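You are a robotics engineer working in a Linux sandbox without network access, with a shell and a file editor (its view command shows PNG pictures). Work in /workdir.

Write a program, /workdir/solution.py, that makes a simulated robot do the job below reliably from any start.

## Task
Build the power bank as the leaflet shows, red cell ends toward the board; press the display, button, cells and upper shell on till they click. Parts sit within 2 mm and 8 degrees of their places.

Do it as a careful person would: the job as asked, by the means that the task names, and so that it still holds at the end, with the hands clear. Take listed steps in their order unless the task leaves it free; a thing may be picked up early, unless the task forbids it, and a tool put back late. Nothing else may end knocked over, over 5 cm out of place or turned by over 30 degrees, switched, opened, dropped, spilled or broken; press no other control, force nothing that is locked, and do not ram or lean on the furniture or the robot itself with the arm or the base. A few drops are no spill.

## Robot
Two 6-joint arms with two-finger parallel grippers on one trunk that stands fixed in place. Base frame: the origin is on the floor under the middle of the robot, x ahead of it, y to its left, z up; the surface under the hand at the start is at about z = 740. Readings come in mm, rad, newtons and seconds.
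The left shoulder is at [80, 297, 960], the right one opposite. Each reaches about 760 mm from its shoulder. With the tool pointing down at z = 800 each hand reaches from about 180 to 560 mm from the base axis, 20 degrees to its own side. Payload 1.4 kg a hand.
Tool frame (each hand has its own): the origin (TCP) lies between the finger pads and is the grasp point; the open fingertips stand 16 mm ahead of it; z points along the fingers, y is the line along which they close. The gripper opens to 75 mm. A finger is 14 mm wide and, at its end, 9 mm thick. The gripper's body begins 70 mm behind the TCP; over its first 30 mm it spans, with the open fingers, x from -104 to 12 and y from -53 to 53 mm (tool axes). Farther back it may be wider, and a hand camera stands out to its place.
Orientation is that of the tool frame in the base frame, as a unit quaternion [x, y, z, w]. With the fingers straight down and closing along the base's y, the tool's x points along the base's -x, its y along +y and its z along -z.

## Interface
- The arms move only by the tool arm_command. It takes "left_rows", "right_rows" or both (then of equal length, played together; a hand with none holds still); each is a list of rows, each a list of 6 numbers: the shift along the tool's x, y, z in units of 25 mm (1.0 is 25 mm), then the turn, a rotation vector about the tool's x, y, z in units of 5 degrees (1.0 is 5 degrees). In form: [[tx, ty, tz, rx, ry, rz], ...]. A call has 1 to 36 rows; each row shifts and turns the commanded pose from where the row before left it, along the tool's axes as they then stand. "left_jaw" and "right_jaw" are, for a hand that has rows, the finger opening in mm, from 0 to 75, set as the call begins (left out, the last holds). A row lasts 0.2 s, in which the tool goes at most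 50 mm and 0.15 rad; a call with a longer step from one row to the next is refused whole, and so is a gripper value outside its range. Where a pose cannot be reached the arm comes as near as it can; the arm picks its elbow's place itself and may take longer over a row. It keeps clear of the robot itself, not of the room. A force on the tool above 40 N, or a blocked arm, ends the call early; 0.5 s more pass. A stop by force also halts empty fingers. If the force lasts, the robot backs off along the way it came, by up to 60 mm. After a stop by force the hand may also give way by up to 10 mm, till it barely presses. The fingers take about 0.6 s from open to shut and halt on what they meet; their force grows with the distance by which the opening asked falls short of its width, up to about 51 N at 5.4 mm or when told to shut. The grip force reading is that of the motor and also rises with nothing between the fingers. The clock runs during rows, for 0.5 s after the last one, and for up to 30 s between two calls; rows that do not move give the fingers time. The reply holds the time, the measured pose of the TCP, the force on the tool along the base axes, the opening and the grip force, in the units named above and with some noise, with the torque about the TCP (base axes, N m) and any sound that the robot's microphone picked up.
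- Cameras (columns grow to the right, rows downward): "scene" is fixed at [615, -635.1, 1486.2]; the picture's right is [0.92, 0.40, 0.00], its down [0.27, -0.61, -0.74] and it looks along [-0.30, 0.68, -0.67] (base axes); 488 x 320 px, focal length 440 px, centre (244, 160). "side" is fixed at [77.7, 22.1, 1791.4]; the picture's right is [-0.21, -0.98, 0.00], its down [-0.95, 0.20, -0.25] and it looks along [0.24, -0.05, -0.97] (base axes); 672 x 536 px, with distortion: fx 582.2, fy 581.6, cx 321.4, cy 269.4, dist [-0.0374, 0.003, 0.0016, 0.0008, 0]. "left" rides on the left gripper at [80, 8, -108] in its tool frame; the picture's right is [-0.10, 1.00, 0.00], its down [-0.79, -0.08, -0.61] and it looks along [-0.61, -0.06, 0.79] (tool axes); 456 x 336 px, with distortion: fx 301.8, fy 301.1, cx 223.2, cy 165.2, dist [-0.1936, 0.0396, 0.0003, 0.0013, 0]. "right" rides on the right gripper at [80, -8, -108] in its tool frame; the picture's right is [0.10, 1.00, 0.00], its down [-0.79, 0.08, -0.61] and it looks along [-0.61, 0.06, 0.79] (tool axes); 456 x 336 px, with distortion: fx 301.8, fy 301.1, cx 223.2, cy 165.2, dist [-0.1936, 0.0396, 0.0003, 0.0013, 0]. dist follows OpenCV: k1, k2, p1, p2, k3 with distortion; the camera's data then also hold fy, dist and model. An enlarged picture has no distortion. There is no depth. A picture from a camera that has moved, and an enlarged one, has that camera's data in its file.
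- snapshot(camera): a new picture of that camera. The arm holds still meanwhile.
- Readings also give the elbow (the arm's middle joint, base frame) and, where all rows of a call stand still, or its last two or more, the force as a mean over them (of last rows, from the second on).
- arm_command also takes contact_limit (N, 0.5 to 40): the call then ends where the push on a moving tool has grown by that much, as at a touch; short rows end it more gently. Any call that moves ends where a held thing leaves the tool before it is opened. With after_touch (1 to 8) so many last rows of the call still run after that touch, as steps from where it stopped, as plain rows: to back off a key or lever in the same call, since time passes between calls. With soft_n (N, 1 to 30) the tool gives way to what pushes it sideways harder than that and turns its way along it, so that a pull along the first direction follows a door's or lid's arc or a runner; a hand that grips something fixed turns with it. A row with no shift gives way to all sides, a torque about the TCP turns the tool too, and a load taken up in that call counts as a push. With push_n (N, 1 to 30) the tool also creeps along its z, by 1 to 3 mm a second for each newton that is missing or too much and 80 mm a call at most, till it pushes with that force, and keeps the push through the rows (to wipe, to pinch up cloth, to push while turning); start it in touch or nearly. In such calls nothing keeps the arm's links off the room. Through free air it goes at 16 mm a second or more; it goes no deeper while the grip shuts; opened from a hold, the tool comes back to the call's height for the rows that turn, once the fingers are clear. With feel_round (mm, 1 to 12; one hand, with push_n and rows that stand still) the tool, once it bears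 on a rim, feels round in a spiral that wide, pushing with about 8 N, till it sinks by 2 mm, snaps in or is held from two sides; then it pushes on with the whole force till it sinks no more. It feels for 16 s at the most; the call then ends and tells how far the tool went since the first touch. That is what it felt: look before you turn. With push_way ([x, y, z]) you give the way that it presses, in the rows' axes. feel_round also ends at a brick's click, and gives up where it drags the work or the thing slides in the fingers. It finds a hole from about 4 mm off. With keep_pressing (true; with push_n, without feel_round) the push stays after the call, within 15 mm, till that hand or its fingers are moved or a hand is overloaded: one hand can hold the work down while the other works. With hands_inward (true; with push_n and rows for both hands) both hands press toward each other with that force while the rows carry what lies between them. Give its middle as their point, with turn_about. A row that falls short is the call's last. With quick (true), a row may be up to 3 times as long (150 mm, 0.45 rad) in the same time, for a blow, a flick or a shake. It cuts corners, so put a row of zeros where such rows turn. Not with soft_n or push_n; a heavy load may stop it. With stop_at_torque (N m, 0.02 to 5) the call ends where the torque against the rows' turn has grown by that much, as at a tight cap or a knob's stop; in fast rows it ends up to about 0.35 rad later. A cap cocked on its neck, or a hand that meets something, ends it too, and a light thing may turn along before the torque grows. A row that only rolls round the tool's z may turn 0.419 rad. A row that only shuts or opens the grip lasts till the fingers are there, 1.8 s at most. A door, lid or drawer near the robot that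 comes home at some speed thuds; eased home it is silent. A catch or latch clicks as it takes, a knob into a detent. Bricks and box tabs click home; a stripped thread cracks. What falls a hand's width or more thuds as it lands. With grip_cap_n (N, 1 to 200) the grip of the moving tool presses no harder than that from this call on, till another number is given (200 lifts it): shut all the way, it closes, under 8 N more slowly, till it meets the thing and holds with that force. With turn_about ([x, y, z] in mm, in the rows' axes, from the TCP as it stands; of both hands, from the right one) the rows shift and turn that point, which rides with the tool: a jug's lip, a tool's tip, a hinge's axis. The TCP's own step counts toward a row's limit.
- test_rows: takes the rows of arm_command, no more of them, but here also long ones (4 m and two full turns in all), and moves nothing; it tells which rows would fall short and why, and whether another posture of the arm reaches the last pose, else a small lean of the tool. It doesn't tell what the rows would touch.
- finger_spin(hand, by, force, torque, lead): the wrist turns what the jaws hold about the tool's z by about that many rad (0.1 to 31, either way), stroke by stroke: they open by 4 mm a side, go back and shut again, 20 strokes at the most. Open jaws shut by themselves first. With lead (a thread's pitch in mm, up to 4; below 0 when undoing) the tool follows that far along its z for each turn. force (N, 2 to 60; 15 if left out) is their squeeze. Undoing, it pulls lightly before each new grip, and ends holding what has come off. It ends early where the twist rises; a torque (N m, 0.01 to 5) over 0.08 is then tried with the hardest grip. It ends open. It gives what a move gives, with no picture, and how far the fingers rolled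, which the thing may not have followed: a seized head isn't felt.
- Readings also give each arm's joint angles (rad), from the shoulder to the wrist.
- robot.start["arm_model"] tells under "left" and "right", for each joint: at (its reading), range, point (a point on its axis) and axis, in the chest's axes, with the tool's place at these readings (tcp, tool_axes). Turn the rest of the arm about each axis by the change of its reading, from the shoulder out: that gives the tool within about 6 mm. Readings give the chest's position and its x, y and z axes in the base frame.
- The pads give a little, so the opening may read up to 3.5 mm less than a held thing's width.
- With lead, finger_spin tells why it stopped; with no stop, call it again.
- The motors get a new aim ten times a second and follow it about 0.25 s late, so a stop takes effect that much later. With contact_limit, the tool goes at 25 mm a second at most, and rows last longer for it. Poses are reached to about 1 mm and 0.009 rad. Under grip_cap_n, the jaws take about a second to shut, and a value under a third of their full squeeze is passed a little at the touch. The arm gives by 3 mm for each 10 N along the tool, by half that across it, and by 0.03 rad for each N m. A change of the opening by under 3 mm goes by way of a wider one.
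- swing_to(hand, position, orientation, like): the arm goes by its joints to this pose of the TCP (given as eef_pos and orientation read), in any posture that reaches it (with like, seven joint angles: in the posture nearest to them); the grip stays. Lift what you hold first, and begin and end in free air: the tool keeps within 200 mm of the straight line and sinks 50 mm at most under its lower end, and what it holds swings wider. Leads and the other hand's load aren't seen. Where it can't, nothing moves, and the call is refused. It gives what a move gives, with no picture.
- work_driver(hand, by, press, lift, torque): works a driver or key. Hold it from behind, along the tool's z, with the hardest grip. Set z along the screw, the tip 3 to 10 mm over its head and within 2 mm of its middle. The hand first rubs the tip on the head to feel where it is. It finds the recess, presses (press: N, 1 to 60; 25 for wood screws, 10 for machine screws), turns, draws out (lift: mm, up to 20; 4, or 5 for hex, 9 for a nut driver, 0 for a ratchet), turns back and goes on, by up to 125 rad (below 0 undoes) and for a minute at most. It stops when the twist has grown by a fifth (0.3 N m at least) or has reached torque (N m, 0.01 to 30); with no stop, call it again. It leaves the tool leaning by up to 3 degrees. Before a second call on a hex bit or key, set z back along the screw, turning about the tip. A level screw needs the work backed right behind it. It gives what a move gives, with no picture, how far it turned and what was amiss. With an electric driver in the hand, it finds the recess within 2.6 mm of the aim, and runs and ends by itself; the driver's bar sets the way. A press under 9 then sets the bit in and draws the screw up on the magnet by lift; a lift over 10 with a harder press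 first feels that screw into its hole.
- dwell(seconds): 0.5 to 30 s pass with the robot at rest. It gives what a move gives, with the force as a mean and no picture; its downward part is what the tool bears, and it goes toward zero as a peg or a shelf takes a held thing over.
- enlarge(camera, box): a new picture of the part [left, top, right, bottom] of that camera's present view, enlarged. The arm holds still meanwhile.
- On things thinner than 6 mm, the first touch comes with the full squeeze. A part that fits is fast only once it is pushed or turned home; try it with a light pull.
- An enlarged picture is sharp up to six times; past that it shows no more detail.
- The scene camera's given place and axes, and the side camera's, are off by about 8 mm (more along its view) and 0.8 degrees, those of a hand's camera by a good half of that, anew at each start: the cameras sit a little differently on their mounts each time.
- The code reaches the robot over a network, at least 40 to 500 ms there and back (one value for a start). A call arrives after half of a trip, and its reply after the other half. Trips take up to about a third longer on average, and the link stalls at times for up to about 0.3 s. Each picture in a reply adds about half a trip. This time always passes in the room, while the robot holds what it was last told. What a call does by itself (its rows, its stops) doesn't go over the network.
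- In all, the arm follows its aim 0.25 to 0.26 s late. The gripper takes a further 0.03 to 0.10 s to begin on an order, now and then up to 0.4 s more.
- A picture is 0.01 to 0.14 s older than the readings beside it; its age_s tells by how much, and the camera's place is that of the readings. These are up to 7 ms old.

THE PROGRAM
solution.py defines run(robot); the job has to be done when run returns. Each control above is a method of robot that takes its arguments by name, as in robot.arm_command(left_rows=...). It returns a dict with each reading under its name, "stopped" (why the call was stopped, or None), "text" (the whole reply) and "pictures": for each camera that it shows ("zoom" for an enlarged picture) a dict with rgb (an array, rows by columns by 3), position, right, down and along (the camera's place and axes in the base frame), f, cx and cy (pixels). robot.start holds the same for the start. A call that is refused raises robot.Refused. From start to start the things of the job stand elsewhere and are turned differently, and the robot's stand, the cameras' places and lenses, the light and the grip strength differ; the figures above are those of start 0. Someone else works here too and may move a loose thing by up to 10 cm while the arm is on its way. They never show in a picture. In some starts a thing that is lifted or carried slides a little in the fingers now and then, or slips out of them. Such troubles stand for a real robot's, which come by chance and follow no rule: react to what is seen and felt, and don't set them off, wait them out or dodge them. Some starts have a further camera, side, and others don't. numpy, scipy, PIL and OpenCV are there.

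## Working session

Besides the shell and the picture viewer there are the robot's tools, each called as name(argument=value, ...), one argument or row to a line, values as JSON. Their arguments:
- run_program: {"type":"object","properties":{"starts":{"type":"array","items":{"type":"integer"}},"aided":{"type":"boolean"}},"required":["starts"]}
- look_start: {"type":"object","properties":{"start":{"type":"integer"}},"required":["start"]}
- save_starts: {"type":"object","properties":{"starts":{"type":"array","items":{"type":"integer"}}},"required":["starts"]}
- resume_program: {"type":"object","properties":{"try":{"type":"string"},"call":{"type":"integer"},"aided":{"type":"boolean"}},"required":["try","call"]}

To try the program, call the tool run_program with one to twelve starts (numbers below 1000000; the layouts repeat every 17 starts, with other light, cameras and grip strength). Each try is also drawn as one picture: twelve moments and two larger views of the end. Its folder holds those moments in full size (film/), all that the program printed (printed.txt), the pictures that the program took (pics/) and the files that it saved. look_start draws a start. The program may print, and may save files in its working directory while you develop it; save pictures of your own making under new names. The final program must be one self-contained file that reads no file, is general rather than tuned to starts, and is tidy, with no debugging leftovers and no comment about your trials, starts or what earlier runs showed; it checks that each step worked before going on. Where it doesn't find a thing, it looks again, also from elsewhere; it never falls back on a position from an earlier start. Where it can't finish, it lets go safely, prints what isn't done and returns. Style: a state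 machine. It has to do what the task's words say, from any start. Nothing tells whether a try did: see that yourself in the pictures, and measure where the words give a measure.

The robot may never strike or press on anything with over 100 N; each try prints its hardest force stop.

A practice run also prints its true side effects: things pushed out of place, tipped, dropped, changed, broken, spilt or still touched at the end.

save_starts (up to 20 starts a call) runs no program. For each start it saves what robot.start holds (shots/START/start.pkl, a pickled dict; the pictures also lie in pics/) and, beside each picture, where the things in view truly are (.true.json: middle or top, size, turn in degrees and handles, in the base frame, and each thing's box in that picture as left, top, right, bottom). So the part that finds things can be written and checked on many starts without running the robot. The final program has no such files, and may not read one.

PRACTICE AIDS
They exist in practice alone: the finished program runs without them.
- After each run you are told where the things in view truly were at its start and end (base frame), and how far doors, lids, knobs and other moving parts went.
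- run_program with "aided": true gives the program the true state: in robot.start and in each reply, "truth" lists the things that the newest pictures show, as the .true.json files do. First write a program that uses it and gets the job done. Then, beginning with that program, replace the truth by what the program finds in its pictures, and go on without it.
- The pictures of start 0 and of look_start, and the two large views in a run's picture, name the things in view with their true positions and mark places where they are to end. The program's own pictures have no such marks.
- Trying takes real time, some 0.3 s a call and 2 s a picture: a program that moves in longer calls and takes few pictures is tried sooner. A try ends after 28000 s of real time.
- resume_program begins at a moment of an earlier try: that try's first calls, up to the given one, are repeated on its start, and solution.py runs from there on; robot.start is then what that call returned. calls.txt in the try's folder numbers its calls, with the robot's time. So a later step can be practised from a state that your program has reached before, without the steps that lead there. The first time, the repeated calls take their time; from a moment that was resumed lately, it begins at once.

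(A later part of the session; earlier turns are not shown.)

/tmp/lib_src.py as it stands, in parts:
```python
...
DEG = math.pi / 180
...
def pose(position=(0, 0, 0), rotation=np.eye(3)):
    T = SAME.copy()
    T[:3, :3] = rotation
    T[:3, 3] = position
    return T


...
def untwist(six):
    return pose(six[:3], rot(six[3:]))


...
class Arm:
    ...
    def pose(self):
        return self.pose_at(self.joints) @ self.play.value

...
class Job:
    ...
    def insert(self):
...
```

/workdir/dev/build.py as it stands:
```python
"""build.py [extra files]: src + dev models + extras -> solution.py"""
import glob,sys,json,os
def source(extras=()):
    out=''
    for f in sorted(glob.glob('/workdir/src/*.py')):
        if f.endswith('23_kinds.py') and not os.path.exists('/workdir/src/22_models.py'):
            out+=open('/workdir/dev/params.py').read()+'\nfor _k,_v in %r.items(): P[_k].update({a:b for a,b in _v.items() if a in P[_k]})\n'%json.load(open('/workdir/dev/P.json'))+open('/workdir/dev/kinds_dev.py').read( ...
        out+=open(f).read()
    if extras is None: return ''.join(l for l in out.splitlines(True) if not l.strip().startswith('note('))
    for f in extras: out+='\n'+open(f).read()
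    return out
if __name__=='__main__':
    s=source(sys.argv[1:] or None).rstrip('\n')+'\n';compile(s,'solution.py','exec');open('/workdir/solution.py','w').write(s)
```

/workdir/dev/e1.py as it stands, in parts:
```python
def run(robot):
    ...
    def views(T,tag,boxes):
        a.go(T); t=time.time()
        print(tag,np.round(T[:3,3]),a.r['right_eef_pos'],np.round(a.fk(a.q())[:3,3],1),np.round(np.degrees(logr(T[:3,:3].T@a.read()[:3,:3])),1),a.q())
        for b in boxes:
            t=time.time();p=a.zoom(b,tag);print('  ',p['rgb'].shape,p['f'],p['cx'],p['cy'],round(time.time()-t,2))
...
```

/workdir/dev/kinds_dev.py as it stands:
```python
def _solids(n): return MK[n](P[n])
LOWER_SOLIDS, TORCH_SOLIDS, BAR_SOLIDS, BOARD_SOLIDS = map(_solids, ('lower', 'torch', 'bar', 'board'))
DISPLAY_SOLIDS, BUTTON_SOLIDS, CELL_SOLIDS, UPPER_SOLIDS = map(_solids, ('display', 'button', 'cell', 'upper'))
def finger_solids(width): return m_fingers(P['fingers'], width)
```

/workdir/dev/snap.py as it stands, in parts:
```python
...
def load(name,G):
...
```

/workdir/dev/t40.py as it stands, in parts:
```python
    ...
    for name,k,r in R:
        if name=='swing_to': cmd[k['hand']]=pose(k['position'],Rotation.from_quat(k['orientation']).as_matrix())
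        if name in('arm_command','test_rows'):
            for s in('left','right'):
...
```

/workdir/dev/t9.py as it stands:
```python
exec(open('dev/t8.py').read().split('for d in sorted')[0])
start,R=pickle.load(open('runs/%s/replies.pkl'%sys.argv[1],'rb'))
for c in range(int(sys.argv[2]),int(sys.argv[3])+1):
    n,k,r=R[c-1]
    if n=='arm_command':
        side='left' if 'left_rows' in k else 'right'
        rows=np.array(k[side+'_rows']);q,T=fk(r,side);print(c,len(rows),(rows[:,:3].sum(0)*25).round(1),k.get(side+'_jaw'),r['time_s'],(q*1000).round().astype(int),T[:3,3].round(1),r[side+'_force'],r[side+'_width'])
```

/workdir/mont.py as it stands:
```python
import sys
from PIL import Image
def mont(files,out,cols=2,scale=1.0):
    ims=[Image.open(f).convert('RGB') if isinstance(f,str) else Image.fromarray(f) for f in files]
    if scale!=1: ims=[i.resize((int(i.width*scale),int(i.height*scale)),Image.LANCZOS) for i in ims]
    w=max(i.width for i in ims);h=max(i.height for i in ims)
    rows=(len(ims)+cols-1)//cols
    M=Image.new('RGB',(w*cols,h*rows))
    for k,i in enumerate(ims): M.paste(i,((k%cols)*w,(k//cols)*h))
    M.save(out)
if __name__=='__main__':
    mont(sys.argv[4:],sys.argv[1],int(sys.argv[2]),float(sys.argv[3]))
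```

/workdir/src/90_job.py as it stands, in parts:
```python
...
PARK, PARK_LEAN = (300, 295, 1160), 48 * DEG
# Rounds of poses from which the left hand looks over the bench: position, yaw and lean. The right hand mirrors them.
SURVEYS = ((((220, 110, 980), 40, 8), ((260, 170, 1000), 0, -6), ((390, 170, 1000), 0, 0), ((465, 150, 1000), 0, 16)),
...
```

run_program(
  starts=[14,9,2,3,10,12],
)

```text
start 14: the program ran to its end; ended at 1219 s after 574 calls; force stops 0; side effects: none; picture: runs/030_start14/film.png
truly, at the start (base frame, mm): white lower shell middle [277.0, 0.0, 747.0], turned -75.0 degrees; black contact bar middle [465.0, -266.0, 748.0], turned 173.0 degrees; yellow torch module middle [327.0, -134.0, 748.0], turned -68.0 degrees; green charger board middle [457.0, -31.0, 747.0], turned -139.0 degrees; blue charge display middle [324.0, -251.0, 747.0], turned 149.0 degrees; red button cap middle [470.0, 275.0, 748.0], turned -52.0 degrees; purple cell middle [510.0, 177.0, 752.0], turned 91.0 degrees; purple cell middle [462.0, -115.0, 752.0], turned 168.0 degrees; purple cell middle [534.0, 236.0, 752.0], turned -2.0 degrees; purple cell middle [414.0, 328.0, 749.0], turned 106.0 degrees; grey upper shell middle [306.0, 238.0, 748.0], turned 67.0 degrees; red banana plug middle [430.0, -378.0, 745.0], turned -90.0 degrees; red test lead middle [320.0, -410.0, 743.0]; leaflet middle [691.0, 32.0, 873.0], turned -90.0 degrees
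truly, at the end (base frame, mm): white lower shell middle [309.0, -35.0, 747.0], turned -121.0 degrees; black contact bar middle [313.0, -27.0, 750.0], turned -120.0 degrees; yellow torch module middle [327.0, -134.0, 748.0], turned -68.0 degrees; green charger board middle [457.0, -31.0, 747.0], turned -139.0 degrees; blue charge display middle [324.0, -251.0, 747.0], turned 149.0 degrees; red button cap middle [470.0, 275.0, 748.0], turned -52.0 degrees; purple cell middle [322.0, 10.0, 752.0], turned -121.0 degrees; purple cell middle [341.0, -2.0, 752.0], turned -121.0 degrees; purple cell middle [285.0, -52.0, 752.0], turned -121.0 degrees; purple cell middle [304.0, -63.0, 752.0], turned -121.0 degrees; grey upper shell middle [306.0, 238.0, 748.0], turned 67.0 degrees; red test lead middle [320.0, -410.0, 743.0]; red banana plug middle [430.0, -378.0, 745.0], turned -90.0 degrees
The power bank is built.

start 9: the program ran to its end; ended at 3541 s after 1269 calls; force stops 0; side effects: none; picture: runs/030_start9/film.png
truly, at the start (base frame, mm): white lower shell middle [300.0, 45.0, 747.0], turned 121.0 degrees; black contact bar middle [502.0, -288.0, 748.0], turned -160.0 degrees; yellow torch module middle [498.0, 103.0, 751.0], turned -92.0 degrees; green charger board middle [446.0, -47.0, 747.0], turned -14.0 degrees; blue charge display middle [511.0, 207.0, 750.0], turned -73.0 degrees; red button cap middle [424.0, -312.0, 748.0], turned -39.0 degrees; purple cell middle [449.0, -118.0, 752.0], turned 21.0 degrees; purple cell middle [483.0, 49.0, 752.0], turned 68.0 degrees; purple cell middle [239.0, 251.0, 749.0], turned -140.0 degrees; purple cell middle [473.0, 144.0, 752.0], turned 32.0 degrees; grey upper shell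 middle [337.0, 312.0, 748.0], turned -89.0 degrees; red test lead middle [320.0, -410.0, 743.0]; red banana plug middle [429.0, -378.0, 745.0], turned -90.0 degrees; red banana plug middle [429.0, -442.0, 745.0], turned -90.0 degrees; black banana plug middle [430.0, -508.0, 745.0], turned -90.0 degrees
truly, at the end (base frame, mm): white lower shell middle [366.0, 96.0, 747.0], turned 90.0 degrees; black contact bar middle [366.0, 87.0, 750.0], turned -90.0 degrees; yellow torch module middle [498.0, 103.0, 751.0], turned -92.0 degrees; green charger board middle [446.0, -47.0, 747.0], turned -14.0 degrees; blue charge display middle [511.0, 207.0, 750.0], turned -73.0 degrees; red button cap middle [424.0, -312.0, 748.0], turned -39.0 degrees; purple cell middle [377.0, 51.0, 752.0], turned 90.0 degrees; purple cell middle [356.0, -66.0, 749.0], turned 60.0 degrees; purple cell middle [239.0, 251.0, 749.0], turned -140.0 degrees; purple cell middle [354.0, 51.0, 752.0], turned 90.0 degrees; grey upper shell middle [337.0, 312.0, 748.0], turned -89.0 degrees; red test lead middle [320.0, -410.0, 743.0]
Interrupted: the right arm was stopped: stopped in row 9 (right hand): the held thing left the tool; the commanded pose is now the measured one
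Interrupted: the right arm finds no way
Interrupted: the cell slipped out
Not done, as the cell did not go in. Still to be fitted: cell, cell, cell.

start 2: the program ran to its end; ended at 699 s after 336 calls; force stops 0; side effects: none; picture: runs/030_start2/film.png
truly, at the start (base frame, mm): white lower shell middle [315.0, 25.0, 747.0], turned -90.0 degrees; black contact bar middle [371.0, -212.0, 748.0], turned -145.0 degrees; yellow torch module middle [345.0, -143.0, 748.0], turned 169.0 degrees; green charger board middle [487.0, -149.0, 747.0], turned 101.0 degrees; blue charge display middle [509.0, 67.0, 750.0], turned -28.0 degrees; red button cap middle [574.0, -143.0, 748.0], turned 50.0 degrees; purple cell middle [388.0, 109.0, 752.0], turned 2.0 degrees; purple cell middle [486.0, -68.0, 752.0], turned -109.0 degrees; purple cell middle [361.0, -18.0, 749.0], turned -110.0 degrees; purple cell middle [264.0, -138.0, 749.0], turned -56.0 degrees; grey upper shell middle [284.0, 285.0, 748.0], turned -68.0 degrees; black banana plug middle [430.0, -508.0, 745.0], turned -90.0 degrees; red banana plug middle [429.0, -442.0, 745.0], turned -90.0 degrees; red test lead middle [320.0, -410.0, 743.0]; red banana plug middle [429.0, -378.0, 745.0], turned -90.0 degrees; wiring chart middle [774.0, -610.0, 873.0], turned -90.0 degrees
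truly, at the end (base frame, mm): white lower shell middle [312.0, 29.0, 747.0], turned -89.0 degrees; black contact bar middle [312.0, 38.0, 750.0], turned -89.0 degrees; yellow torch module middle [345.0, -143.0, 748.0], turned 169.0 degrees; green charger board middle [487.0, -149.0, 747.0], turned 101.0 degrees; blue charge display middle [509.0, 67.0, 750.0], turned -28.0 degrees; red button cap middle [574.0, -143.0, 748.0], turned 50.0 degrees; purple cell middle [301.0, 74.0, 752.0], turned -89.0 degrees; purple cell middle [323.0, 74.0, 752.0], turned -89.0 degrees; purple cell middle [324.0, 2.0, 752.0], turned -89.0 degrees; purple cell middle [302.0, 2.0, 752.0], turned -89.0 degrees; grey upper shell middle [284.0, 285.0, 748.0], turned -68.0 degrees; red test lead middle [320.0, -410.0, 743.0]; red banana plug middle [429.0, -378.0, 745.0], turned -90.0 degrees
The power bank is built.

start 3: the program ran to its end; ended at 807 s after 383 calls; force stops 0; side effects: none; picture: runs/030_start3/film.png
truly, at the start (base frame, mm): white lower shell middle [306.0, 31.0, 747.0], turned 90.0 degrees; black contact bar middle [277.0, -243.0, 748.0], turned -81.0 degrees; yellow torch module middle [456.0, -238.0, 748.0], turned -101.0 degrees; green charger board middle [243.0, 76.0, 744.0], turned -87.0 degrees; blue charge display middle [273.0, -109.0, 747.0], turned -74.0 degrees; red button cap middle [391.0, -38.0, 751.0], turned -22.0 degrees; purple cell middle [247.0, 182.0, 749.0], turned 37.0 degrees; purple cell middle [447.0, 66.0, 752.0], turned -70.0 degrees; purple cell middle [465.0, -42.0, 752.0], turned 19.0 degrees; purple cell middle [536.0, 234.0, 752.0], turned 93.0 degrees; grey upper shell middle [331.0, 304.0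, 748.0], turned 93.0 degrees; red banana plug middle [429.0, -378.0, 745.0], turned -90.0 degrees; red test lead middle [320.0, -410.0, 743.0]; red banana plug middle [429.0, -442.0, 745.0], turned -90.0 degrees; leaflet middle [706.0, 80.0, 873.0], turned -86.0 degrees
truly, at the end (base frame, mm): white lower shell middle [311.0, 31.0, 747.0], turned 90.0 degrees; black contact bar middle [310.0, 22.0, 750.0], turned 90.0 degrees; yellow torch module middle [456.0, -238.0, 748.0], turned -101.0 degrees; green charger board middle [243.0, 76.0, 744.0], turned -87.0 degrees; blue charge display middle [273.0, -109.0, 747.0], turned -74.0 degrees; red button cap middle [391.0, -38.0, 751.0], turned -22.0 degrees; purple cell middle [300.0, 58.0, 752.0], turned 90.0 degrees; purple cell middle [322.0, 58.0, 752.0], turned 90.0 degrees; purple cell middle [300.0, -14.0, 752.0], turned 90.0 degrees; purple cell middle [322.0, -14.0, 752.0], turned 90.0 degrees; grey upper shell middle [331.0, 304.0, 748.0], turned 93.0 degrees; red test lead middle [320.0, -410.0, 743.0]; red banana plug middle [429.0, -378.0, 745.0], turned -90.0 degrees
The power bank is built.

start 10: the program ran to its end; ended at 1102 s after 585 calls; force stops 0; side effects: none; picture: runs/030_start10/film.png
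truly, at the start (base frame, mm): white lower shell middle [339.0, -6.0, 747.0], turned -1.0 degrees; black contact bar middle [547.0, 93.0, 751.0], turned -178.0 degrees; yellow torch module middle [405.0, 158.0, 748.0], turned -10.0 degrees; green charger board middle [322.0, 67.0, 744.0], turned 76.0 degrees; blue charge display middle [349.0, -78.0, 747.0], turned -58.0 degrees; red button cap middle [513.0, 39.0, 751.0], turned -163.0 degrees; purple cell middle [290.0, 291.0, 749.0], turned -73.0 degrees; purple cell middle [463.0, 314.0, 749.0], turned -28.0 degrees; purple cell middle [333.0, 171.0, 749.0], turned -75.0 degrees; purple cell middle [448.0, -181.0, 752.0], turned -6.0 degrees; grey upper shell middle [353.0, 340.0, 748.0], turned 89.0 degrees; red test lead middle [370.0, -410.0, 743.0]
truly, at the end (base frame, mm): white lower shell middle [341.0, -15.0, 747.0], turned 0.0 degrees; black contact bar middle [331.0, -15.0, 750.0], turned -180.0 degrees; yellow torch module middle [405.0, 158.0, 748.0], turned -10.0 degrees; green charger board middle [322.0, 67.0, 744.0], turned 76.0 degrees; blue charge display middle [349.0, -78.0, 747.0], turned -58.0 degrees; red button cap middle [513.0, 39.0, 751.0], turned -163.0 degrees; purple cell middle [367.0, -26.0, 752.0], turned 0.0 degrees; purple cell middle [295.0, -26.0, 752.0], turned 0.0 degrees; purple cell middle [367.0, -4.0, 752.0], turned 0.0 degrees; purple cell middle [295.0, -3.0, 752.0], turned 0.0 degrees; grey upper shell middle [353.0, 340.0, 748.0], turned 89.0 degrees; red test lead middle [370.0, -410.0, 743.0]
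The power bank is built.

start 12: the program ran to its end; ended at 1751 s after 771 calls; force stops 0; side effects: none; picture: runs/030_start12/film.png
truly, at the start (base frame, mm): white lower shell middle [295.0, -72.0, 747.0], turned -94.0 degrees; black contact bar middle [446.0, 87.0, 748.0], turned 125.0 degrees; yellow torch module middle [493.0, 111.0, 748.0], turned 20.0 degrees; green charger board middle [317.0, -237.0, 744.0], turned -103.0 degrees; blue charge display middle [394.0, -321.0, 747.0], turned -167.0 degrees; red button cap middle [593.0, 26.0, 751.0], turned 90.0 degrees; purple cell middle [499.0, -112.0, 752.0], turned 122.0 degrees; purple cell middle [600.0, -72.0, 752.0], turned -11.0 degrees; purple cell middle [492.0, 211.0, 749.0], turned 13.0 degrees; purple cell middle [565.0, -147.0, 749.0], turned 49.0 degrees; grey upper shell middle [614.0, 190.0, 748.0], turned -143.0 degrees; red banana plug middle [213.0, -324.0, 745.0], turned -135.0 degrees; leaflet middle [756.0, -162.0, 873.0], turned -130.0 degrees
truly, at the end (base frame, mm): white lower shell middle [373.0, 6.0, 749.0], turned 143.0 degrees; black contact bar middle [380.0, 1.0, 752.0], turned -37.0 degrees; yellow torch module middle [493.0, 111.0, 748.0], turned 20.0 degrees; green charger board middle [317.0, -237.0, 744.0], turned -103.0 degrees; blue charge display middle [394.0, -321.0, 747.0], turned -167.0 degrees; red button cap middle [593.0, 26.0, 751.0], turned 90.0 degrees; purple cell middle [402.0, -30.0, 754.0], turned 143.0 degrees; purple cell middle [600.0, -72.0, 752.0], turned -11.0 degrees; purple cell middle [416.0, -12.0, 754.0], turned 144.0 degrees; purple cell middle [279.0, -149.0, 749.0], turned 120.0 degrees; grey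 upper shell middle [614.0, 190.0, 748.0], turned -143.0 degrees; red banana plug middle [213.0, -324.0, 745.0], turned -135.0 degrees
Not done, as the cell did not go in. Still to be fitted: cell, cell, cell.
```

```bash
cd /workdir; python3 dev/s.py '030_*' | sed 's/<[0-9]* BLIND>/B/g' | cut -c1-200
```

```text
== 030_start10 The power bank is built.
?con 
153 cont R92~ 16: ?con 
251 cont L10~ 6: a2 g(-0,0,0) aside 
278 cont R1 2: a1 g(1,0,-0) a3 D0(1.7,0.3) c0 I=0.46 
306 cell L0 3: ?cel 
313 cell L0 3: a3 g(-1,2,2) a3 D6(2.8,-1.4) B I=8.61 
344 cell L0 7: a2 g(-2,-1,-0) a8 D1(0.1,-0.8) c1 I=1.45 a3 ! F-0 I=0.47 
398 cell R0 3: a2 g(1,-0,0) aside 
428 cell R0 3: a2 g(-0,-2,2) a3 D0(2.4,0.4) c1 B I=1.42 a1 ! F-1 I=1.05 
467 cell L0 3: a1 g(-0,1,0) a7 D7(-3.3,-1.7) a7 D1(2.3,0.5) c1 I=0.35 a2 ! F1 I=0.65 
531 cell L0 5: ?cel 
545 cell L0 2: a1 g(1,-0,2) a2 D0(-1.7,-1.9) c1 B I=0.94 a2 ! F0 I=0.97
== 030_start12 Not done, as the cell did not go in. Still to be fitted: cell, cell, cell.
125 cont L1 2: a1 g(-1,2,1) a3 D4(-0.1,-1.3) a3 D-0(-0.2,0.5) c-0 I=0.21 
162 cell L0 2: a2 g(-1,0,3) a3 D-0(2.1,-1.6) c-0 B I=1.57 a3 ! F-1 I=1.51 
202 cell R3 6: a2 g(-0,-0,0) a2 D-0(-0.3,-0.0) c3 B I=9.41 
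237 cell L0 33: a2 g(-0,1,-8) 
253 cell R1 33: 
259 cell R1 37: a2 g(0,-0,-11) 
272 cell L0 39: a2 g(1,-1,-12) 
287 cell Rr~ 37: a1 g(-6,1,3) ?cel ?cel ?cel ?cel ?cel aside 
316 cell R1 5: a2 g(-0,2,-13) 
329 cell R1 8: a2 g(-1,0,-12) 
342 cell R5 9: a2 g(-5,0,-12) 
355 cell R8~ 9: a3 g(4,0,-12) 
370 cell L3~ 9: a2 g(2,-0,-6) 
388 cell L55~ 10: a2 g(-0,1,-11) 
402 cell L54~ 10: a2 g(1,0,-10) 
416 cell R100~ 10: a2 g(-4,-0,-11) 
431 cell R6~ 11: a2 g(0,-0,-14) 
444 cell L59~ 11: a2 g(-7,1,-12) 
460 cell R1 11: 
465 cell R1 5: a4 ! g(-0,1,-16) 
482 cell R1 8: a2 g(-2,1,-16) 
495 cell R5 9: a1 g(-8,1,-16) 
506 cell R0~ 9: a2 g(2,2,-14) 
519 cell L3~ 9: a1 g(-4,-1,-15) 
533 cell L54~ 10: a2 g(-1,0,-14) 
546 cell L57~ 10: a2 g(-4,2,-13) 
559 cell L11~ 11: a2 g(-13,-1,-12) 
572 cell R8~ 11: a1 g(5,1,-17) 
586 cell L101~ 11: a2 g(3,2,-13) 
602 cell R4~ 11: a1 g(-1,-0,1) aside 
626 cell R1 5: a4 g(-1,1,-2) ?low a3 D7(0.2,-0.5) a2 D7(-1.3,-1.1) a1 D8(0.2,-1.3) a1 D6(-0.6,-1.7) a5 D7(0.5,-2.0) aside 
737 cell Lr~ 22: a3 g(-13,-4,-1) 
754 cell Lr~ 25: a3 g(-15,-2,-0)
== 030_start14 The power bank is built.
124 cont R7 4: a1 g(1,0,2) a1 D1(-1.5,-0.3) c1 I=0.71 
153 cell L0 2: a3 g(-0,-2,0) a7 D-0(2.2,0.4) c-0 B I=2.88 a2 ! F-0 I=1.50 
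207 cell R1 3: a1 g(-0,1,-0) a4 D0(1.1,1.2) c2 I=7.70 
242 cell L0 32: a2 g(-1,1,-6) 
258 cell R3 32: a2 g(0,-2,-7) 
274 cell L0 38: a1 g(-2,0,-7) 
288 cell L101~ 38: a3 g(2,-4,-11) 
303 cell R5 39: 
308 cell L0 8: a1 g(-1,-0,0) a2 ! D4(-0.9,0.6) I=9.60 
337 cell L50~ 7: a4 g(2,1,0) aside 
367 cell L0 2: a2 g(1,-3,1) a3 D1(0.2,1.5) c7 B I=9.35 
399 cell L2 24: a2 g(1,0,1) a1 D-1(4.0,1.2) c8 a3 D-0(3.7,-0.4) c0 I=0.62 a3 ! F0 I=3.49 
447 lowe L0~ 8: a1 g(-3,0,0) ?low aside 
470 cell L0 5: ?cel 
507 cell R54~ 29: a2 g(0,1,-0) aside 
533 cell R1 2: a2 g(1,-0,-0) a1 D1(-2.5,0.9) c0 B I=1.11 a4 ! F-1 I=1.01
== 030_start2 The power bank is built.
105 cont R1 2: a1 g(-1,-1,1) a4 D0(-2.6,0.2) c0 I=0.31 
135 cell L0 2: a3 g(-1,0,0) a3 D-0(1.8,-0.7) c-0 B I=1.66 a2 ! F-1 I=1.65 
179 cell R3 5: a1 g(-0,0,-0) a1 D-0(-0.3,0.4) c2 I=0.75 a4 ! F-1 I=0.28 
218 cell R8~ 6: a2 g(2,1,-1) aside 
248 cell R1 2: a2 g(-1,-0,1) a4 D-0(-3.2,0.1) c-0 B I=1.87 a2 ! F-0 I=1.43 
289 cell R1 11: a2 g(-0,-0,2) a5 D0(-2.6,0.3) c0 B I=1.54 a3 ! F-1 I=0.28
== 030_start3 The power bank is built.
95 cont R6 2: a3 g(1,2,0) a5 D-1(0.9,0.7) c-1 I=0.56 
131 cell L1 4: a2 g(-3,3,-0) a5 D2(-1.0,-1.9) c9 a3 D1(-1.0,-0.7) c1 I=1.40 a3 ! F-0 I=0.47 
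187 cell R2 5: a1 g(2,-1,1) aside 
212 cell R0 2: a2 g(2,-3,1) a3 D-0(2.7,-0.7) c0 B I=1.99 a1 ! F-1 I=0.78 
251 cell L2~ 6: a2 g(-0,2,-1) aside 
276 cell L1 2: a2 g(-1,-1,-0) a3 D-2(-0.8,0.4) c-2 B I=1.28 a4 ! F-0 I=0.96 
317 cell L56~ 8: a2 g(-1,-0,-0) aside 
340 cell L1 2: a2 g(0,1,-0) a3 D-1(-1.2,-0.5) c-0 I=1.26 a4 ! F0 I=0.50
== 030_start9 y | Interrupted: the cell slipped out | Not done, as the cell did not go in. Still to be fitted: cell, cell, cell.
83 cont R6 4: a1 g(2,1,0) a4 D-1(-0.0,-1.5) c-1 I=0.23 
111 cell R0 2: a1 g(-1,1,-2) aside 
143 cell R0 2: a2 g(0,-2,2) <stopped in row 9 (right hand): the held thing left the tool;> 
174 cell R0 2: a1 g(-0,-2,0) a7 D0(3.9,0.5) c0 B I=1.46 a1 ! F1 I=0.70 
220 cell L2~ 6: a2 g(0,1,-1) aside 
249 cell L1 2: a1 g(-0,1,1) a2 D0(2.4,-0.0) c2 B I=7.81 
278 cell R0 31: a3 g(-1,-0,-4) 
297 cell R1 30: a2 g(3,4,-6) 
311 cell L3 34: a2 g(-2,-1,-6) 
327 cell R0 38: 
332 cell L57~ 37: a2 g(-4,-1,-12) 
348 cell Rr~ 27: <None ["right hand would fall short: row 22, 23, 24, 25, 26,> <None ["right hand would fall short: row 24, 25, 26, 27, 28,> <None ["right hand would fall short: row 23, 24, 25, 26, 27
359 cell Lr~ 27: a2 g(-14,-4,5) 
375 cell L56~ 33: a3 g(1,-2,-13) 
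390 cell Rr~ 25: a2 ! g(-4,-2,-3) 
406 cell Rr~ 32: a2 g(-6,-1,4) <None ['heard: pop, pop']> ! 
442 cell R4~ 8: a2 g(-0,-0,5) aside 
471 cell R1 4: a2 g(1,1,-1) ?low aside 
536 cell L1 36: a4 ! g(-2,2,-15) 
555 cell R0 37: a2 g(-0,-0,-12) 
570 cell L1 42: a3 g(-1,0,-16) 
587 cell L1 8: a2 g(-1,-1,-0) a5 D7(-1.5,-0.3) a5 D6(-1.1,0.0) a1 D6(-0.3,-1.2) a3 D7(-2.4,-2.6) a6 D6(-1.5,-1.4) aside 
673 cell R0 5: a2 g(-2,-0,3) aside 
700 cell R0 5: a2 g(-1,-2,0) a3 D5(0.8,-2.3) a1 D5(0.2,-1.6) a3 D6(0.6,2.3) a6 D6(0.7,-1.2) a6 D6(0.6,1.6) aside 
788 cell R0 8: a2 g(1,-1,-0) a5 D4(0.1,-1.0) a3 D6(1.3,-1.4) a8 D4(-0.3,-0.5) a51 aside 
979 cell R0 8: a12 
1006 cell R4 9: a12 
1033 cell L5 9: a3 g(-1,-3,2) aside 
1066 cell R0 8: a12 
1095 cell R4 9: a12 
1122 cell L5 9: a4 g(-0,-1,0) aside 
1154 cell R0 8: a12 
1183 cell R4 9: a12 
1210 cell L5 9: a2 g(1,-1,1) aside 
1238 cell R0 8:
```

```bash
cd /workdir; for r in "14 228 243" "12 222 238" "9 264 279" "14 325 338" "14 385 400"; do set -- $r; echo "== $1"; awk -v a=$2 -v b=$3 '$1>=a && $1<=b' runs/030_start$1/notes.txt | grep -E "caught|down|INSPECT|in hand" | tail -4 | cut -c1-150; done; cd dev; python3 - <<'E'
import glob,sys,os,re
sys.path.insert(0,'/workdir')
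from mont import mont
fs=[]
for s,a in((14,242),(12,237),(9,278),(14,399)):
    c=sorted(glob.glob('/workdir/runs/030_start%d/m*_cel.jpg'%s),key=lambda f:int(re.findall(r'/m(\d+)',f)[0]))
    c=[f for f in c if int(re.findall(r'/m(\d+)',f)[0])<=a+4]
    fs+=c[-4:]
for f in glob.glob('/workdir/tmp/*'):os.remove(f)
mont(fs,'/workdir/tmp/a.png',4,1)
E
```

```text
== 14
232 in hand [0.4, 0.1, 0.6] [0.0, -0.6, 0.2] 9.91
236 down 0.24 [1.1 1.2 10.2 | 0.2 0.2 -0.3] 1.50 False
237 caught? True [0.9 1.2 0.3 | 0.2 -2.8 -0.5] 1.99
242 INSPECT cell 7.70 [0.0 0.2 4.4 | 0.0 -12.7 1.0] False
== 12
226 in hand [-0.7, 0.0, 0.5] [0.2, -0.1, -0.0] 11.65
231 down -0.50 [-0.3 -0.0 11.2 | 0.5 0.4 0.1] 2.40 False
232 caught? True [-0.3 -0.0 -0.1 | 0.5 -4.6 0.1] 2.57
237 INSPECT cell 9.41 [-0.7 0.5 2.6 | 0.0 -10.5 2.2] False
== 9
267 in hand [-0.6, -0.0, 0.3] [-0.1, -0.6, -0.1] 10.24
272 down 0.02 [2.4 -0.0 10.3 | -0.2 0.5 -0.2] 3.50 False
273 caught? True [2.1 -0.1 0.1 | -0.2 -3.0 -0.2] 1.79
278 INSPECT cell 7.81 [-0.1 0.9 2.9 | 0.0 -12.0 2.5] False
== 14
327 in hand [0.8, 0.0, -0.9] [-0.1, -0.4, -0.1] 11.35
329 in hand [0.7, 0.0, -0.7] [-0.1, -0.7, -0.1] 11.27
332 down 3.80 [-0.9 0.6 15.1 | 0.0 -0.2 0.3] 6.50 True
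337 INSPECT cell 9.60 [4.2 0.3 10.4 | 0.0 1.0 0.2] True
== 14
389 in hand [-0.6, -0.0, -1.1] [0.1, -0.8, 0.2] 4
393 down 0.76 [0.2 1.5 4.8 | 0.3 -0.8 0.1] 2.00 False
394 caught? True [0.5 1.4 1.1 | 0.3 10.8 0.5] 7.48
399 INSPECT cell 9.35 [2.8 0.7 1.5 | 0.0 11.0 -0.8] False
```

View /workdir/tmp/a.png

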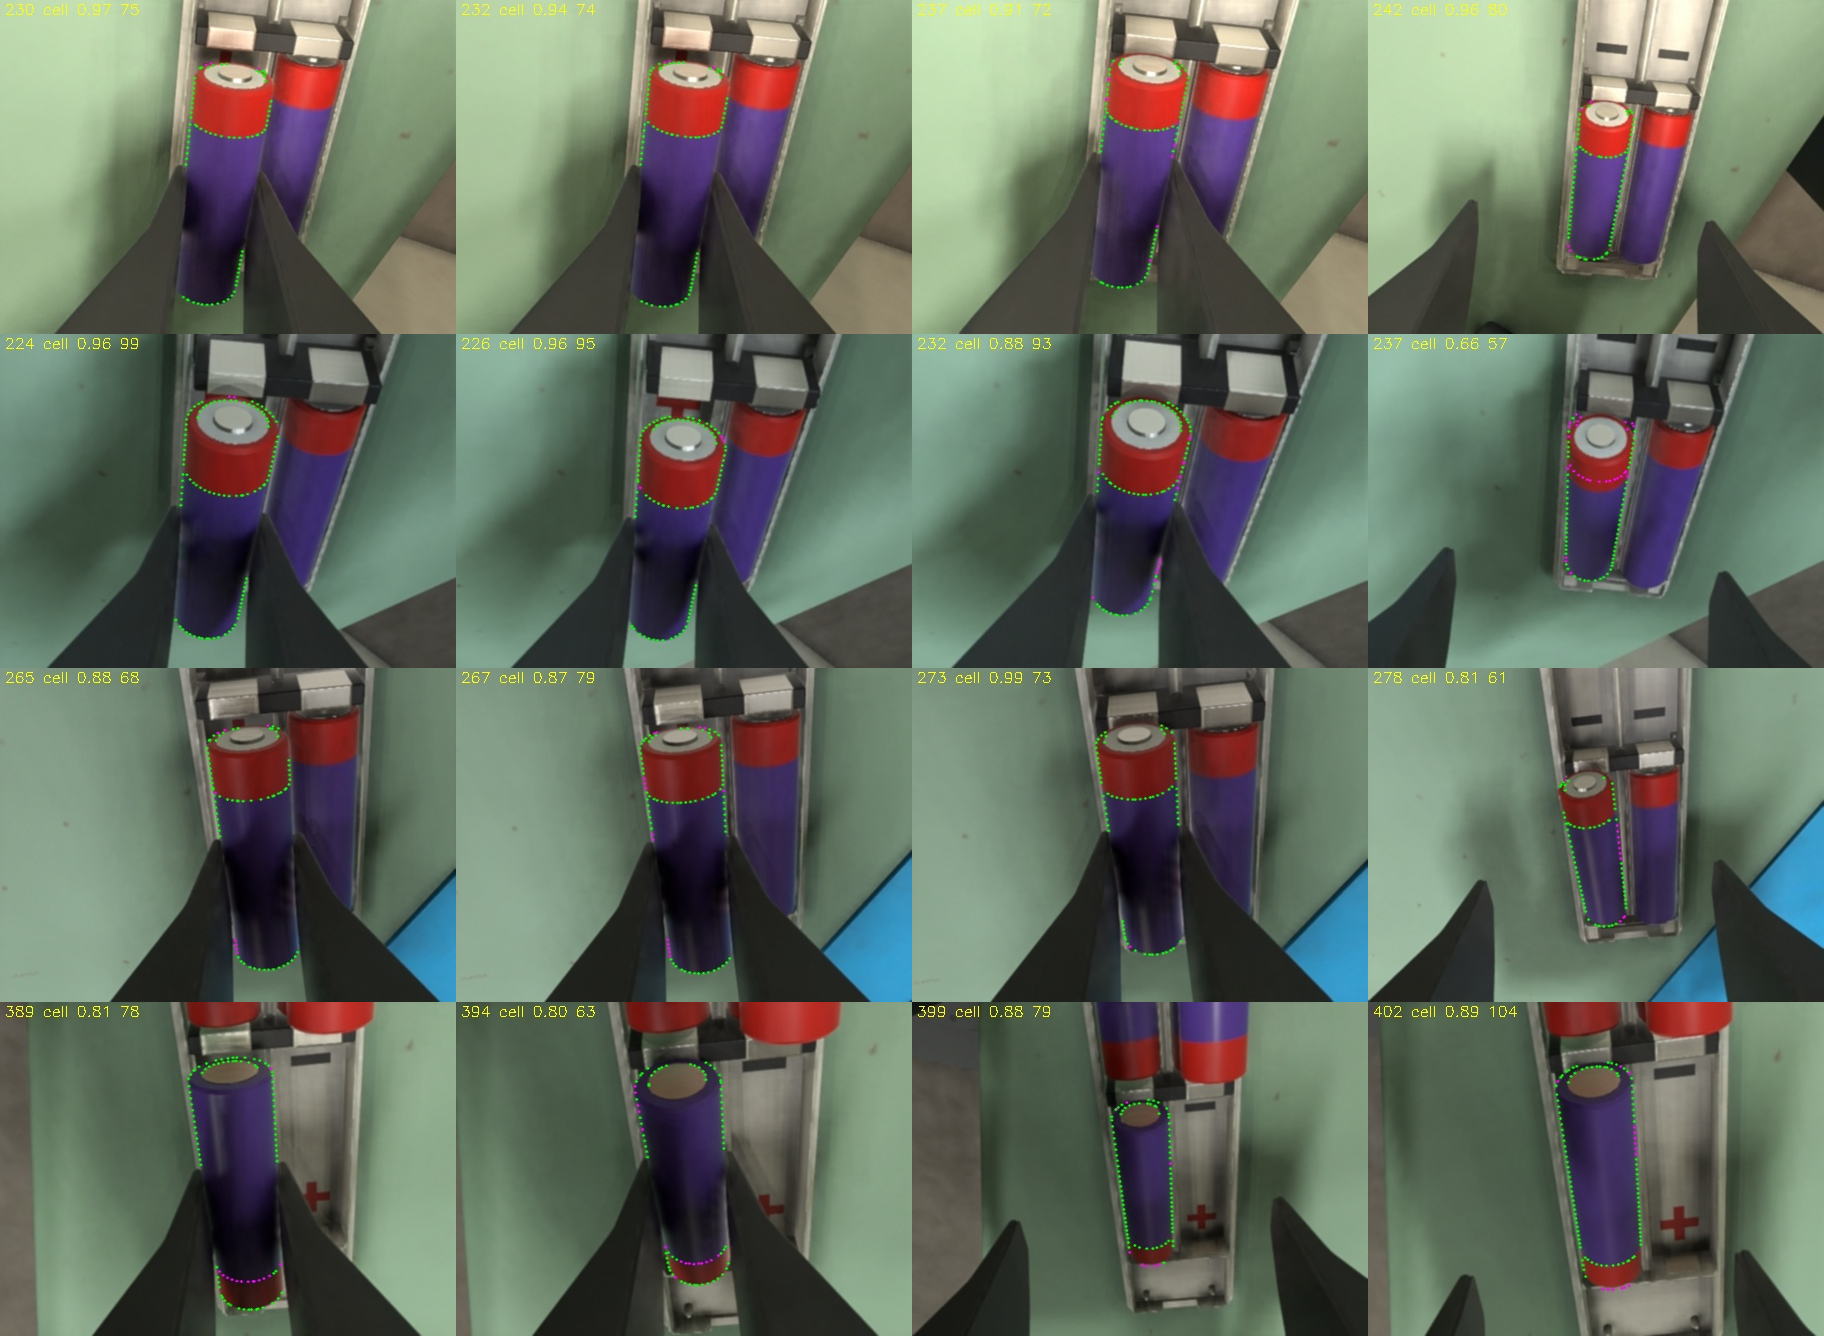

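```bash
cd /workdir
for d in runs/030_*; do grep -E "caught|INSPECT" $d/notes.txt | grep -A1 caught | grep -v "^--" | paste - - | grep -v "INSPECT cont" | awk '{print substr($0,1,135)}'; done | sed 's/caught? True//'
```

```text
381  [0.2 -0.8 0.4 | 0.2 -0.2 0.1] 0.58	385 INSPECT cell 1.45 [-1.8 -0.4 4.7 | 0.0 4.3 -0.2] False
454  [2.3 0.4 0.5 | 0.0 0.4 0.3] 0.67	458 INSPECT cell 1.42 [1.7 -0.4 -0.9 | 0.0 0.7 -0.1] False
517  [2.3 0.5 0.5 | 0.1 0.0 0.2] 0.56	521 INSPECT cell 0.35 [-1.0 -0.0 1.3 | 0.0 1.3 -0.1] False
569  [-1.7 -1.9 0.4 | -0.2 0.7 -0.2] 0.86	574 INSPECT cell 0.94 [0.7 -0.0 -0.5 | 0.0 2.8 0.3] False
188  [2.1 -1.6 -0.1 | -0.3 0.0 0.0] -0.07	192 INSPECT cell 1.57 [0.5 -0.2 0.3 | 0.0 2.2 1.2] False
232  [-0.3 -0.0 -0.1 | 0.5 -4.6 0.1] 2.57	237 INSPECT cell 9.41 [-0.7 0.5 2.6 | 0.0 -10.5 2.2] False
193  [2.1 0.4 -0.1 | -0.1 0.2 0.1] -0.03	197 INSPECT cell 2.88 [3.2 -0.1 -3.8 | 0.0 0.7 0.5] False
237  [0.9 1.2 0.3 | 0.2 -2.8 -0.5] 1.99	242 INSPECT cell 7.70 [0.0 0.2 4.4 | 0.0 -12.7 1.0] False
394  [0.5 1.4 1.1 | 0.3 10.8 0.5] 7.48	399 INSPECT cell 9.35 [2.8 0.7 1.5 | 0.0 11.0 -0.8] False
422  [2.6 1.3 1.4 | 0.2 10.6 -0.7] 7.58	432 caught? True [3.6 -0.4 0.1 | -0.0 -0.4 -0.4] 0.35
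437 INSPECT cell 0.62 [0.9 -0.1 -0.7 | 0.0 1.4 -0.3] False	556  [-2.6 0.9 0.4 | 0.2 0.0 -0.0] 0.47
560 INSPECT cell 1.11 [-1.5 -0.6 -1.8 | 0.0 0.6 -0.4] False	
164  [1.8 -0.7 -0.2 | -0.0 0.0 -0.2] -0.21	168 INSPECT cell 1.66 [2.3 -0.1 -3.3 | 0.0 -1.3 0.8] False
203  [-0.4 0.4 0.2 | 0.3 -3.9 -0.3] 2.47	207 INSPECT cell 0.75 [0.9 -0.4 0.3 | 0.0 -0.2 0.1] False
276  [-3.2 0.1 -0.3 | 0.4 0.2 0.1] -0.11	280 INSPECT cell 1.87 [-2.9 0.2 -5.3 | 0.0 -0.9 0.1] False
318  [-2.6 0.3 0.3 | 0.3 0.1 -0.0] 0.35	322 INSPECT cell 1.54 [-0.1 -0.2 1.8 | 0.0 -1.7 0.1] False
163  [-1.5 -1.9 2.6 | -0.3 -11.7 0.5] 9.42	173 caught? True [-1.0 -0.7 0.6 | -0.4 0.1 -0.0] 0.71
177 INSPECT cell 1.40 [0.1 -0.4 -1.2 | 0.0 0.6 0.3] False	238  [2.6 -0.8 -0.1 | 0.1 0.2 0.0] 0.09
242 INSPECT cell 1.99 [2.3 -0.2 -1.6 | 0.0 -0.3 -0.2] False	301  [-0.9 0.4 -2.1 | 0.2 -0.2 0.4] -2.00
305 INSPECT cell 1.28 [-2.1 0.6 -4.7 | 0.0 0.8 -0.1] False	365  [-1.2 -0.5 -0.7 | 0.1 0.3 0.2] -0.50
369 INSPECT cell 1.26 [-0.8 0.2 -0.7 | 0.0 -0.9 0.5] False	
205  [3.9 0.5 0.2 | -0.1 0.0 0.1] 0.18	209 INSPECT cell 1.46 [-0.1 0.6 0.8 | 0.0 1.7 -0.8] False
273  [2.1 -0.1 0.1 | -0.2 -3.0 -0.2] 1.79	278 INSPECT cell 7.81 [-0.1 0.9 2.9 | 0.0 -12.0 2.5] False
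```

```bash
cd /workdir; awk '$1>=979 && $1<=1010' runs/030_start9/notes.txt | grep -E "align|MOVE|see" | cut -c1-110 | head -32; python3 dev/t9.py 030_start9 984 992 | cut -c1-200
```

```text
979   see cell 0.90 116 [0.7 -0.7 -0.1 | -0.0 0.0 0.0]
979 MOVE cell right 0 True 8.11
982   see cell 0.86 101 [0.8 0.5 -0.4 | 0.0 0.0 0.0]
984   see cell 0.87 116 [0.3 0.2 -0.4 | -0.0 0.0 -0.0]
984 align 0 11.65 [-10.0 -6.6 6.1 | -0.4 1.2 -0.0]
986   see cell 0.85 114 [-0.1 -0.4 -0.3 | -0.0 0.0 -0.1]
986 align 1 7.25 [-6.4 -3.5 -1.4 | 0.1 0.0 0.1]
988   see cell 0.88 119 [-1.2 -0.7 0.0 | -0.0 0.0 -0.2]
988 align 2 8.20 [-7.1 -4.0 0.6 | 0.1 -0.1 -0.2]
990   see cell 0.87 119 [0.3 0.9 0.3 | 0.0 -0.0 0.1]
990 align 3 5.77 [-5.4 -2.3 0.8 | -0.0 0.5 0.0]
992   see cell 0.88 121 [0.4 -0.4 -0.3 | -0.0 -0.0 -0.1]
992 align 4 7.86 [-6.4 -4.4 -0.0 | 0.1 -0.4 0.0]
994   see cell 0.89 120 [0.3 0.2 0.0 | -0.0 0.0 -0.0]
994 align 5 9.04 [-8.0 -4.3 0.4 | 0.0 0.2 -0.4]
996   see cell 0.82 113 [-1.1 0.0 -0.3 | -0.0 0.0 -0.1]
996 align 6 8.79 [-6.9 -5.6 -0.8 | -0.1 0.3 0.5]
998   see cell 0.83 115 [-0.4 0.4 -0.4 | 0.0 0.0 -0.0]
998 align 7 8.37 [-7.7 -3.3 0.8 | -0.0 0.2 -0.1]
1000   see cell 0.85 117 [1.0 -0.2 0.0 | 0.0 0.0 -0.0]
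1000 align 8 9.00 [-7.2 -5.3 -0.3 | 0.2 0.1 -0.1]
1002   see cell 0.85 117 [-0.2 -0.0 -0.0 | 0.0 -0.0 0.0]
1002 align 9 9.32 [-8.2 -4.3 -0.8 | 0.1 -0.0 0.1]
1004   see cell 0.82 112 [0.9 -0.7 0.6 | -0.0 -0.0 0.1]
1004 align 10 7.78 [-7.6 -2.1 2.6 | -0.3 0.1 0.0]
1006   see cell 0.83 114 [-1.6 0.2 -0.1 | 0.0 0.0 -0.1]
1006 align 11 7.16 [-6.4 -3.2 0.7 | 0.0 0.1 0.0]
1006 MOVE cell right 4 True 8.97
1009   see cell 1.00 133 [-0.2 -0.8 0.7 | -0.0 0.1 -0.0]
985 28 [ 3.4  1.8 -6.5] None 2645.3 [  848   641  1796   613   -25 -1243] [346.3 -32.2 782.3] [1.7, 0.9, -1.3] 53.7
987 28 [-0.3 -0.7  1.9] None 2653.1 [  846   648  1794   607   -26 -1248] [347.5 -31.8 780.1] [0.1, 0.6, 0.4] 53.7
989 28 [-0.5 -0.7  0. ] None 2660.0 [  848   644  1803   607   -18 -1243] [345.9 -34.4 780. ] [-1.7, -1.6, 0.7] 53.7
991 28 [-0.  -1.4 -0.4] None 2667.7 [  843   644  1796   607   -32 -1248] [347.6 -32.1 781. ] [-2.1, -2.0, 1.0] 53.7
```

```bash
cd /workdir; awk '$1>=800 && $1<=979' runs/030_start9/notes.txt | grep -E "align|MOVE|REPLY|down" | cut -c1-90 | awk 'NR<=40' ; python3 - <<'E'
import pickle,sys,numpy as np
sys.path.insert(0,'/workdir/dev')
from build import source
exec(source(None))
start,R=pickle.load(open('/workdir/runs/030_start9/replies.pkl','rb'))
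cmd=None;out=[]
for n,(name,k,r) in enumerate(R,1):
    if name=='swing_to' and k['hand']=='right': cmd=pose(k['position'],Rotation.from_quat(k['orientation']).as_matrix());print('swing',n)
    if name=='arm_command' and 'right_rows' in k:
        for row in k['right_rows']: cmd=cmd@untwist(np.array(row)*np.repeat([25,5*DEG],3))
        if len(k['right_rows'])==28: out.append((n,(cmd[:3,3]-r['right_eef_pos']).round().tolist()))
print(out[::5])
E
```

```text
806 align 0 5.41 [-5.4 0.6 -1.8 | 0.3 0.9 -0.1]
808 align 1 1.60 [1.3 0.6 5.4 | -0.4 0.3 -0.0]
810 align 2 1.56 [-1.0 -0.9 1.2 | 0.0 -0.3 0.2]
812 align 3 1.48 [-1.5 0.1 -1.1 | -0.1 0.0 -0.1]
814 align 4 1.06 [-0.6 -0.7 0.2 | 0.0 -0.1 0.3]
817 down 4.38 [0.1 -1.0 14.9 | -0.3 -0.4 -0.2] 4.50 False
820 align 0 1.32 [-1.2 -0.3 -1.5 | -0.0 -0.0 -0.3]
822 align 1 1.26 [0.2 1.0 1.4 | -0.2 0.2 0.2]
824 align 2 0.84 [0.3 0.7 2.2 | 0.1 0.2 0.1]
827 down 5.65 [1.3 -1.4 16.3 | -0.4 -0.3 -0.2] 3.20 False
830 align 0 1.25 [-1.0 -0.6 -0.3 | 0.2 -0.1 0.0]
832 align 1 1.61 [-1.5 -0.0 -1.0 | -0.1 -0.2 -0.0]
834 align 2 1.63 [-1.1 1.2 0.9 | -0.1 0.0 -0.1]
836 align 3 4.42 [-4.2 -0.9 -2.4 | 0.0 -0.3 -0.2]
838 align 4 2.02 [-0.3 2.0 5.8 | 0.1 0.4 0.0]
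840 align 5 4.06 [1.0 3.8 5.4 | -0.2 0.6 -0.0]
842 align 6 1.97 [-1.7 -0.4 -0.8 | -0.0 -0.5 0.1]
844 align 7 1.06 [-0.2 -0.9 -0.1 | 0.2 -0.2 0.1]
847 down 4.48 [-0.3 -0.5 15.4 | -0.3 -0.1 -0.1] 4.30 False
850 align 0 2.24 [-1.7 -1.3 0.4 | 0.1 -0.1 0.1]
852 align 1 2.26 [-2.1 0.6 0.0 | -0.0 -0.1 0.1]
854 align 2 1.23 [-1.0 0.6 1.3 | -0.2 0.2 -0.2]
856 align 3 1.70 [-1.7 -0.1 0.0 | -0.0 0.3 -0.1]
858 align 4 1.39 [-1.3 -0.3 0.5 | 0.2 0.1 0.1]
860 align 5 1.85 [-1.6 -0.8 0.4 | 0.1 0.0 0.1]
862 align 6 1.87 [-1.7 -0.9 -0.0 | -0.1 0.2 0.0]
864 align 7 2.93 [-2.8 -1.0 -0.2 | 0.1 0.3 0.0]
866 align 8 2.70 [-2.5 -0.8 1.9 | 0.1 0.2 -0.1]
868 align 9 1.82 [-1.7 0.4 1.7 | -0.1 -0.0 0.3]
870 align 10 5.70 [-5.2 -1.8 -1.5 | 0.3 -0.4 -0.1]
872 align 11 3.17 [-2.3 2.2 0.6 | -0.2 0.6 -0.0]
878 align 0 9.00 [-8.7 1.9 3.0 | -0.1 0.6 0.3]
880 align 1 1.26 [-1.2 -0.0 5.1 | -0.4 0.5 -0.1]
882 align 2 9.76 [-8.1 -4.7 -6.2 | 0.6 -0.7 0.2]
884 align 3 7.42 [-6.7 2.9 -0.4 | -0.4 0.5 -0.4]
886 align 4 6.86 [-6.7 -0.7 4.1 | -0.1 -0.1 0.2]
888 align 5 7.94 [-7.9 -0.4 0.6 | 0.0 0.5 -0.1]
890 align 6 7.08 [-7.1 0.4 -0.5 | -0.1 0.3 0.1]
892 align 7 6.63 [-6.5 -0.3 1.7 | 0.1 -0.1 0.1]
894 align 8 5.47 [-5.5 0.0 0.2 | -0.1 0.3 -0.1]
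swing 2
swing 160
swing 359
swing 423
[(87, [-1.0, -1.0, -3.0]), (115, [1.0, 1.0, -4.0]), (179, [2.0, 2.0, 3.0]), (198, [2.0, 2.0, -2.0]), (286, [4.0, -1.0, -2.0]), (398, [2.0, 1.0, -0.0]), (460, [2.0, 3.0, 2.0]), (561, [2.0, 0.0, 1.0]), (704, [-0.0, -0.0, 1.0]), (727, [-2.0, -1.0, -0.0]), (745, [-0.0, -2.0, -1.0]), (759, [-0.0, -5.0, 1.0]), (769, [-1.0, -5.0, -0.0]), (807, [2.0, -6.0, 5.0]), (821, [3.0, -7.0, 2.0]), (835, [0.0, -13.0, 1.0]), (849, [4.0, -11.0, 8.0]), (859, [3.0, -10.0, 9.0]), (869, [2.0, -16.0, 8.0]), (883, [1.0, -15.0, 3.0]), (893, [1.0, -14.0, 11.0]), (907, [-1.0, -16.0, 7.0]), (917, [-0.0, -17.0, 9.0]), (927, [1.0, -18.0, 12.0]), (941, [2.0, -18.0, 11.0]), (951, [-2.0, -19.0, 10.0]), (965, [-0.0, -20.0, 12.0]), (987, [-0.0, -18.0, 12.0]), (997, [2.0, -18.0, 12.0]), (1010, [4.0, -17.0, 15.0]), (1020, [4.0, -20.0, 12.0]), (1030, [3.0, -22.0, 11.0]), (1078, [7.0, -21.0, 13.0]), (1088, [5.0, -21.0, 14.0]), (1101, [4.0, -22.0, 13.0]), (1111, [1.0, -22.0, 10.0]), (1121, [0.0, -21.0, 10.0]), (1166, [-1.0, -19.0, 13.0]), (1176, [1.0, -20.0, 13.0]), (1189, [1.0, -20.0, 9.0]), (1199, [-1.0, -20.0, 8.0]), (1209, [-2.0, -19.0, 7.0]), (1252, [-4.0, -21.0, -4.0]), (1262, [-5.0, -21.0, -6.0])]
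```

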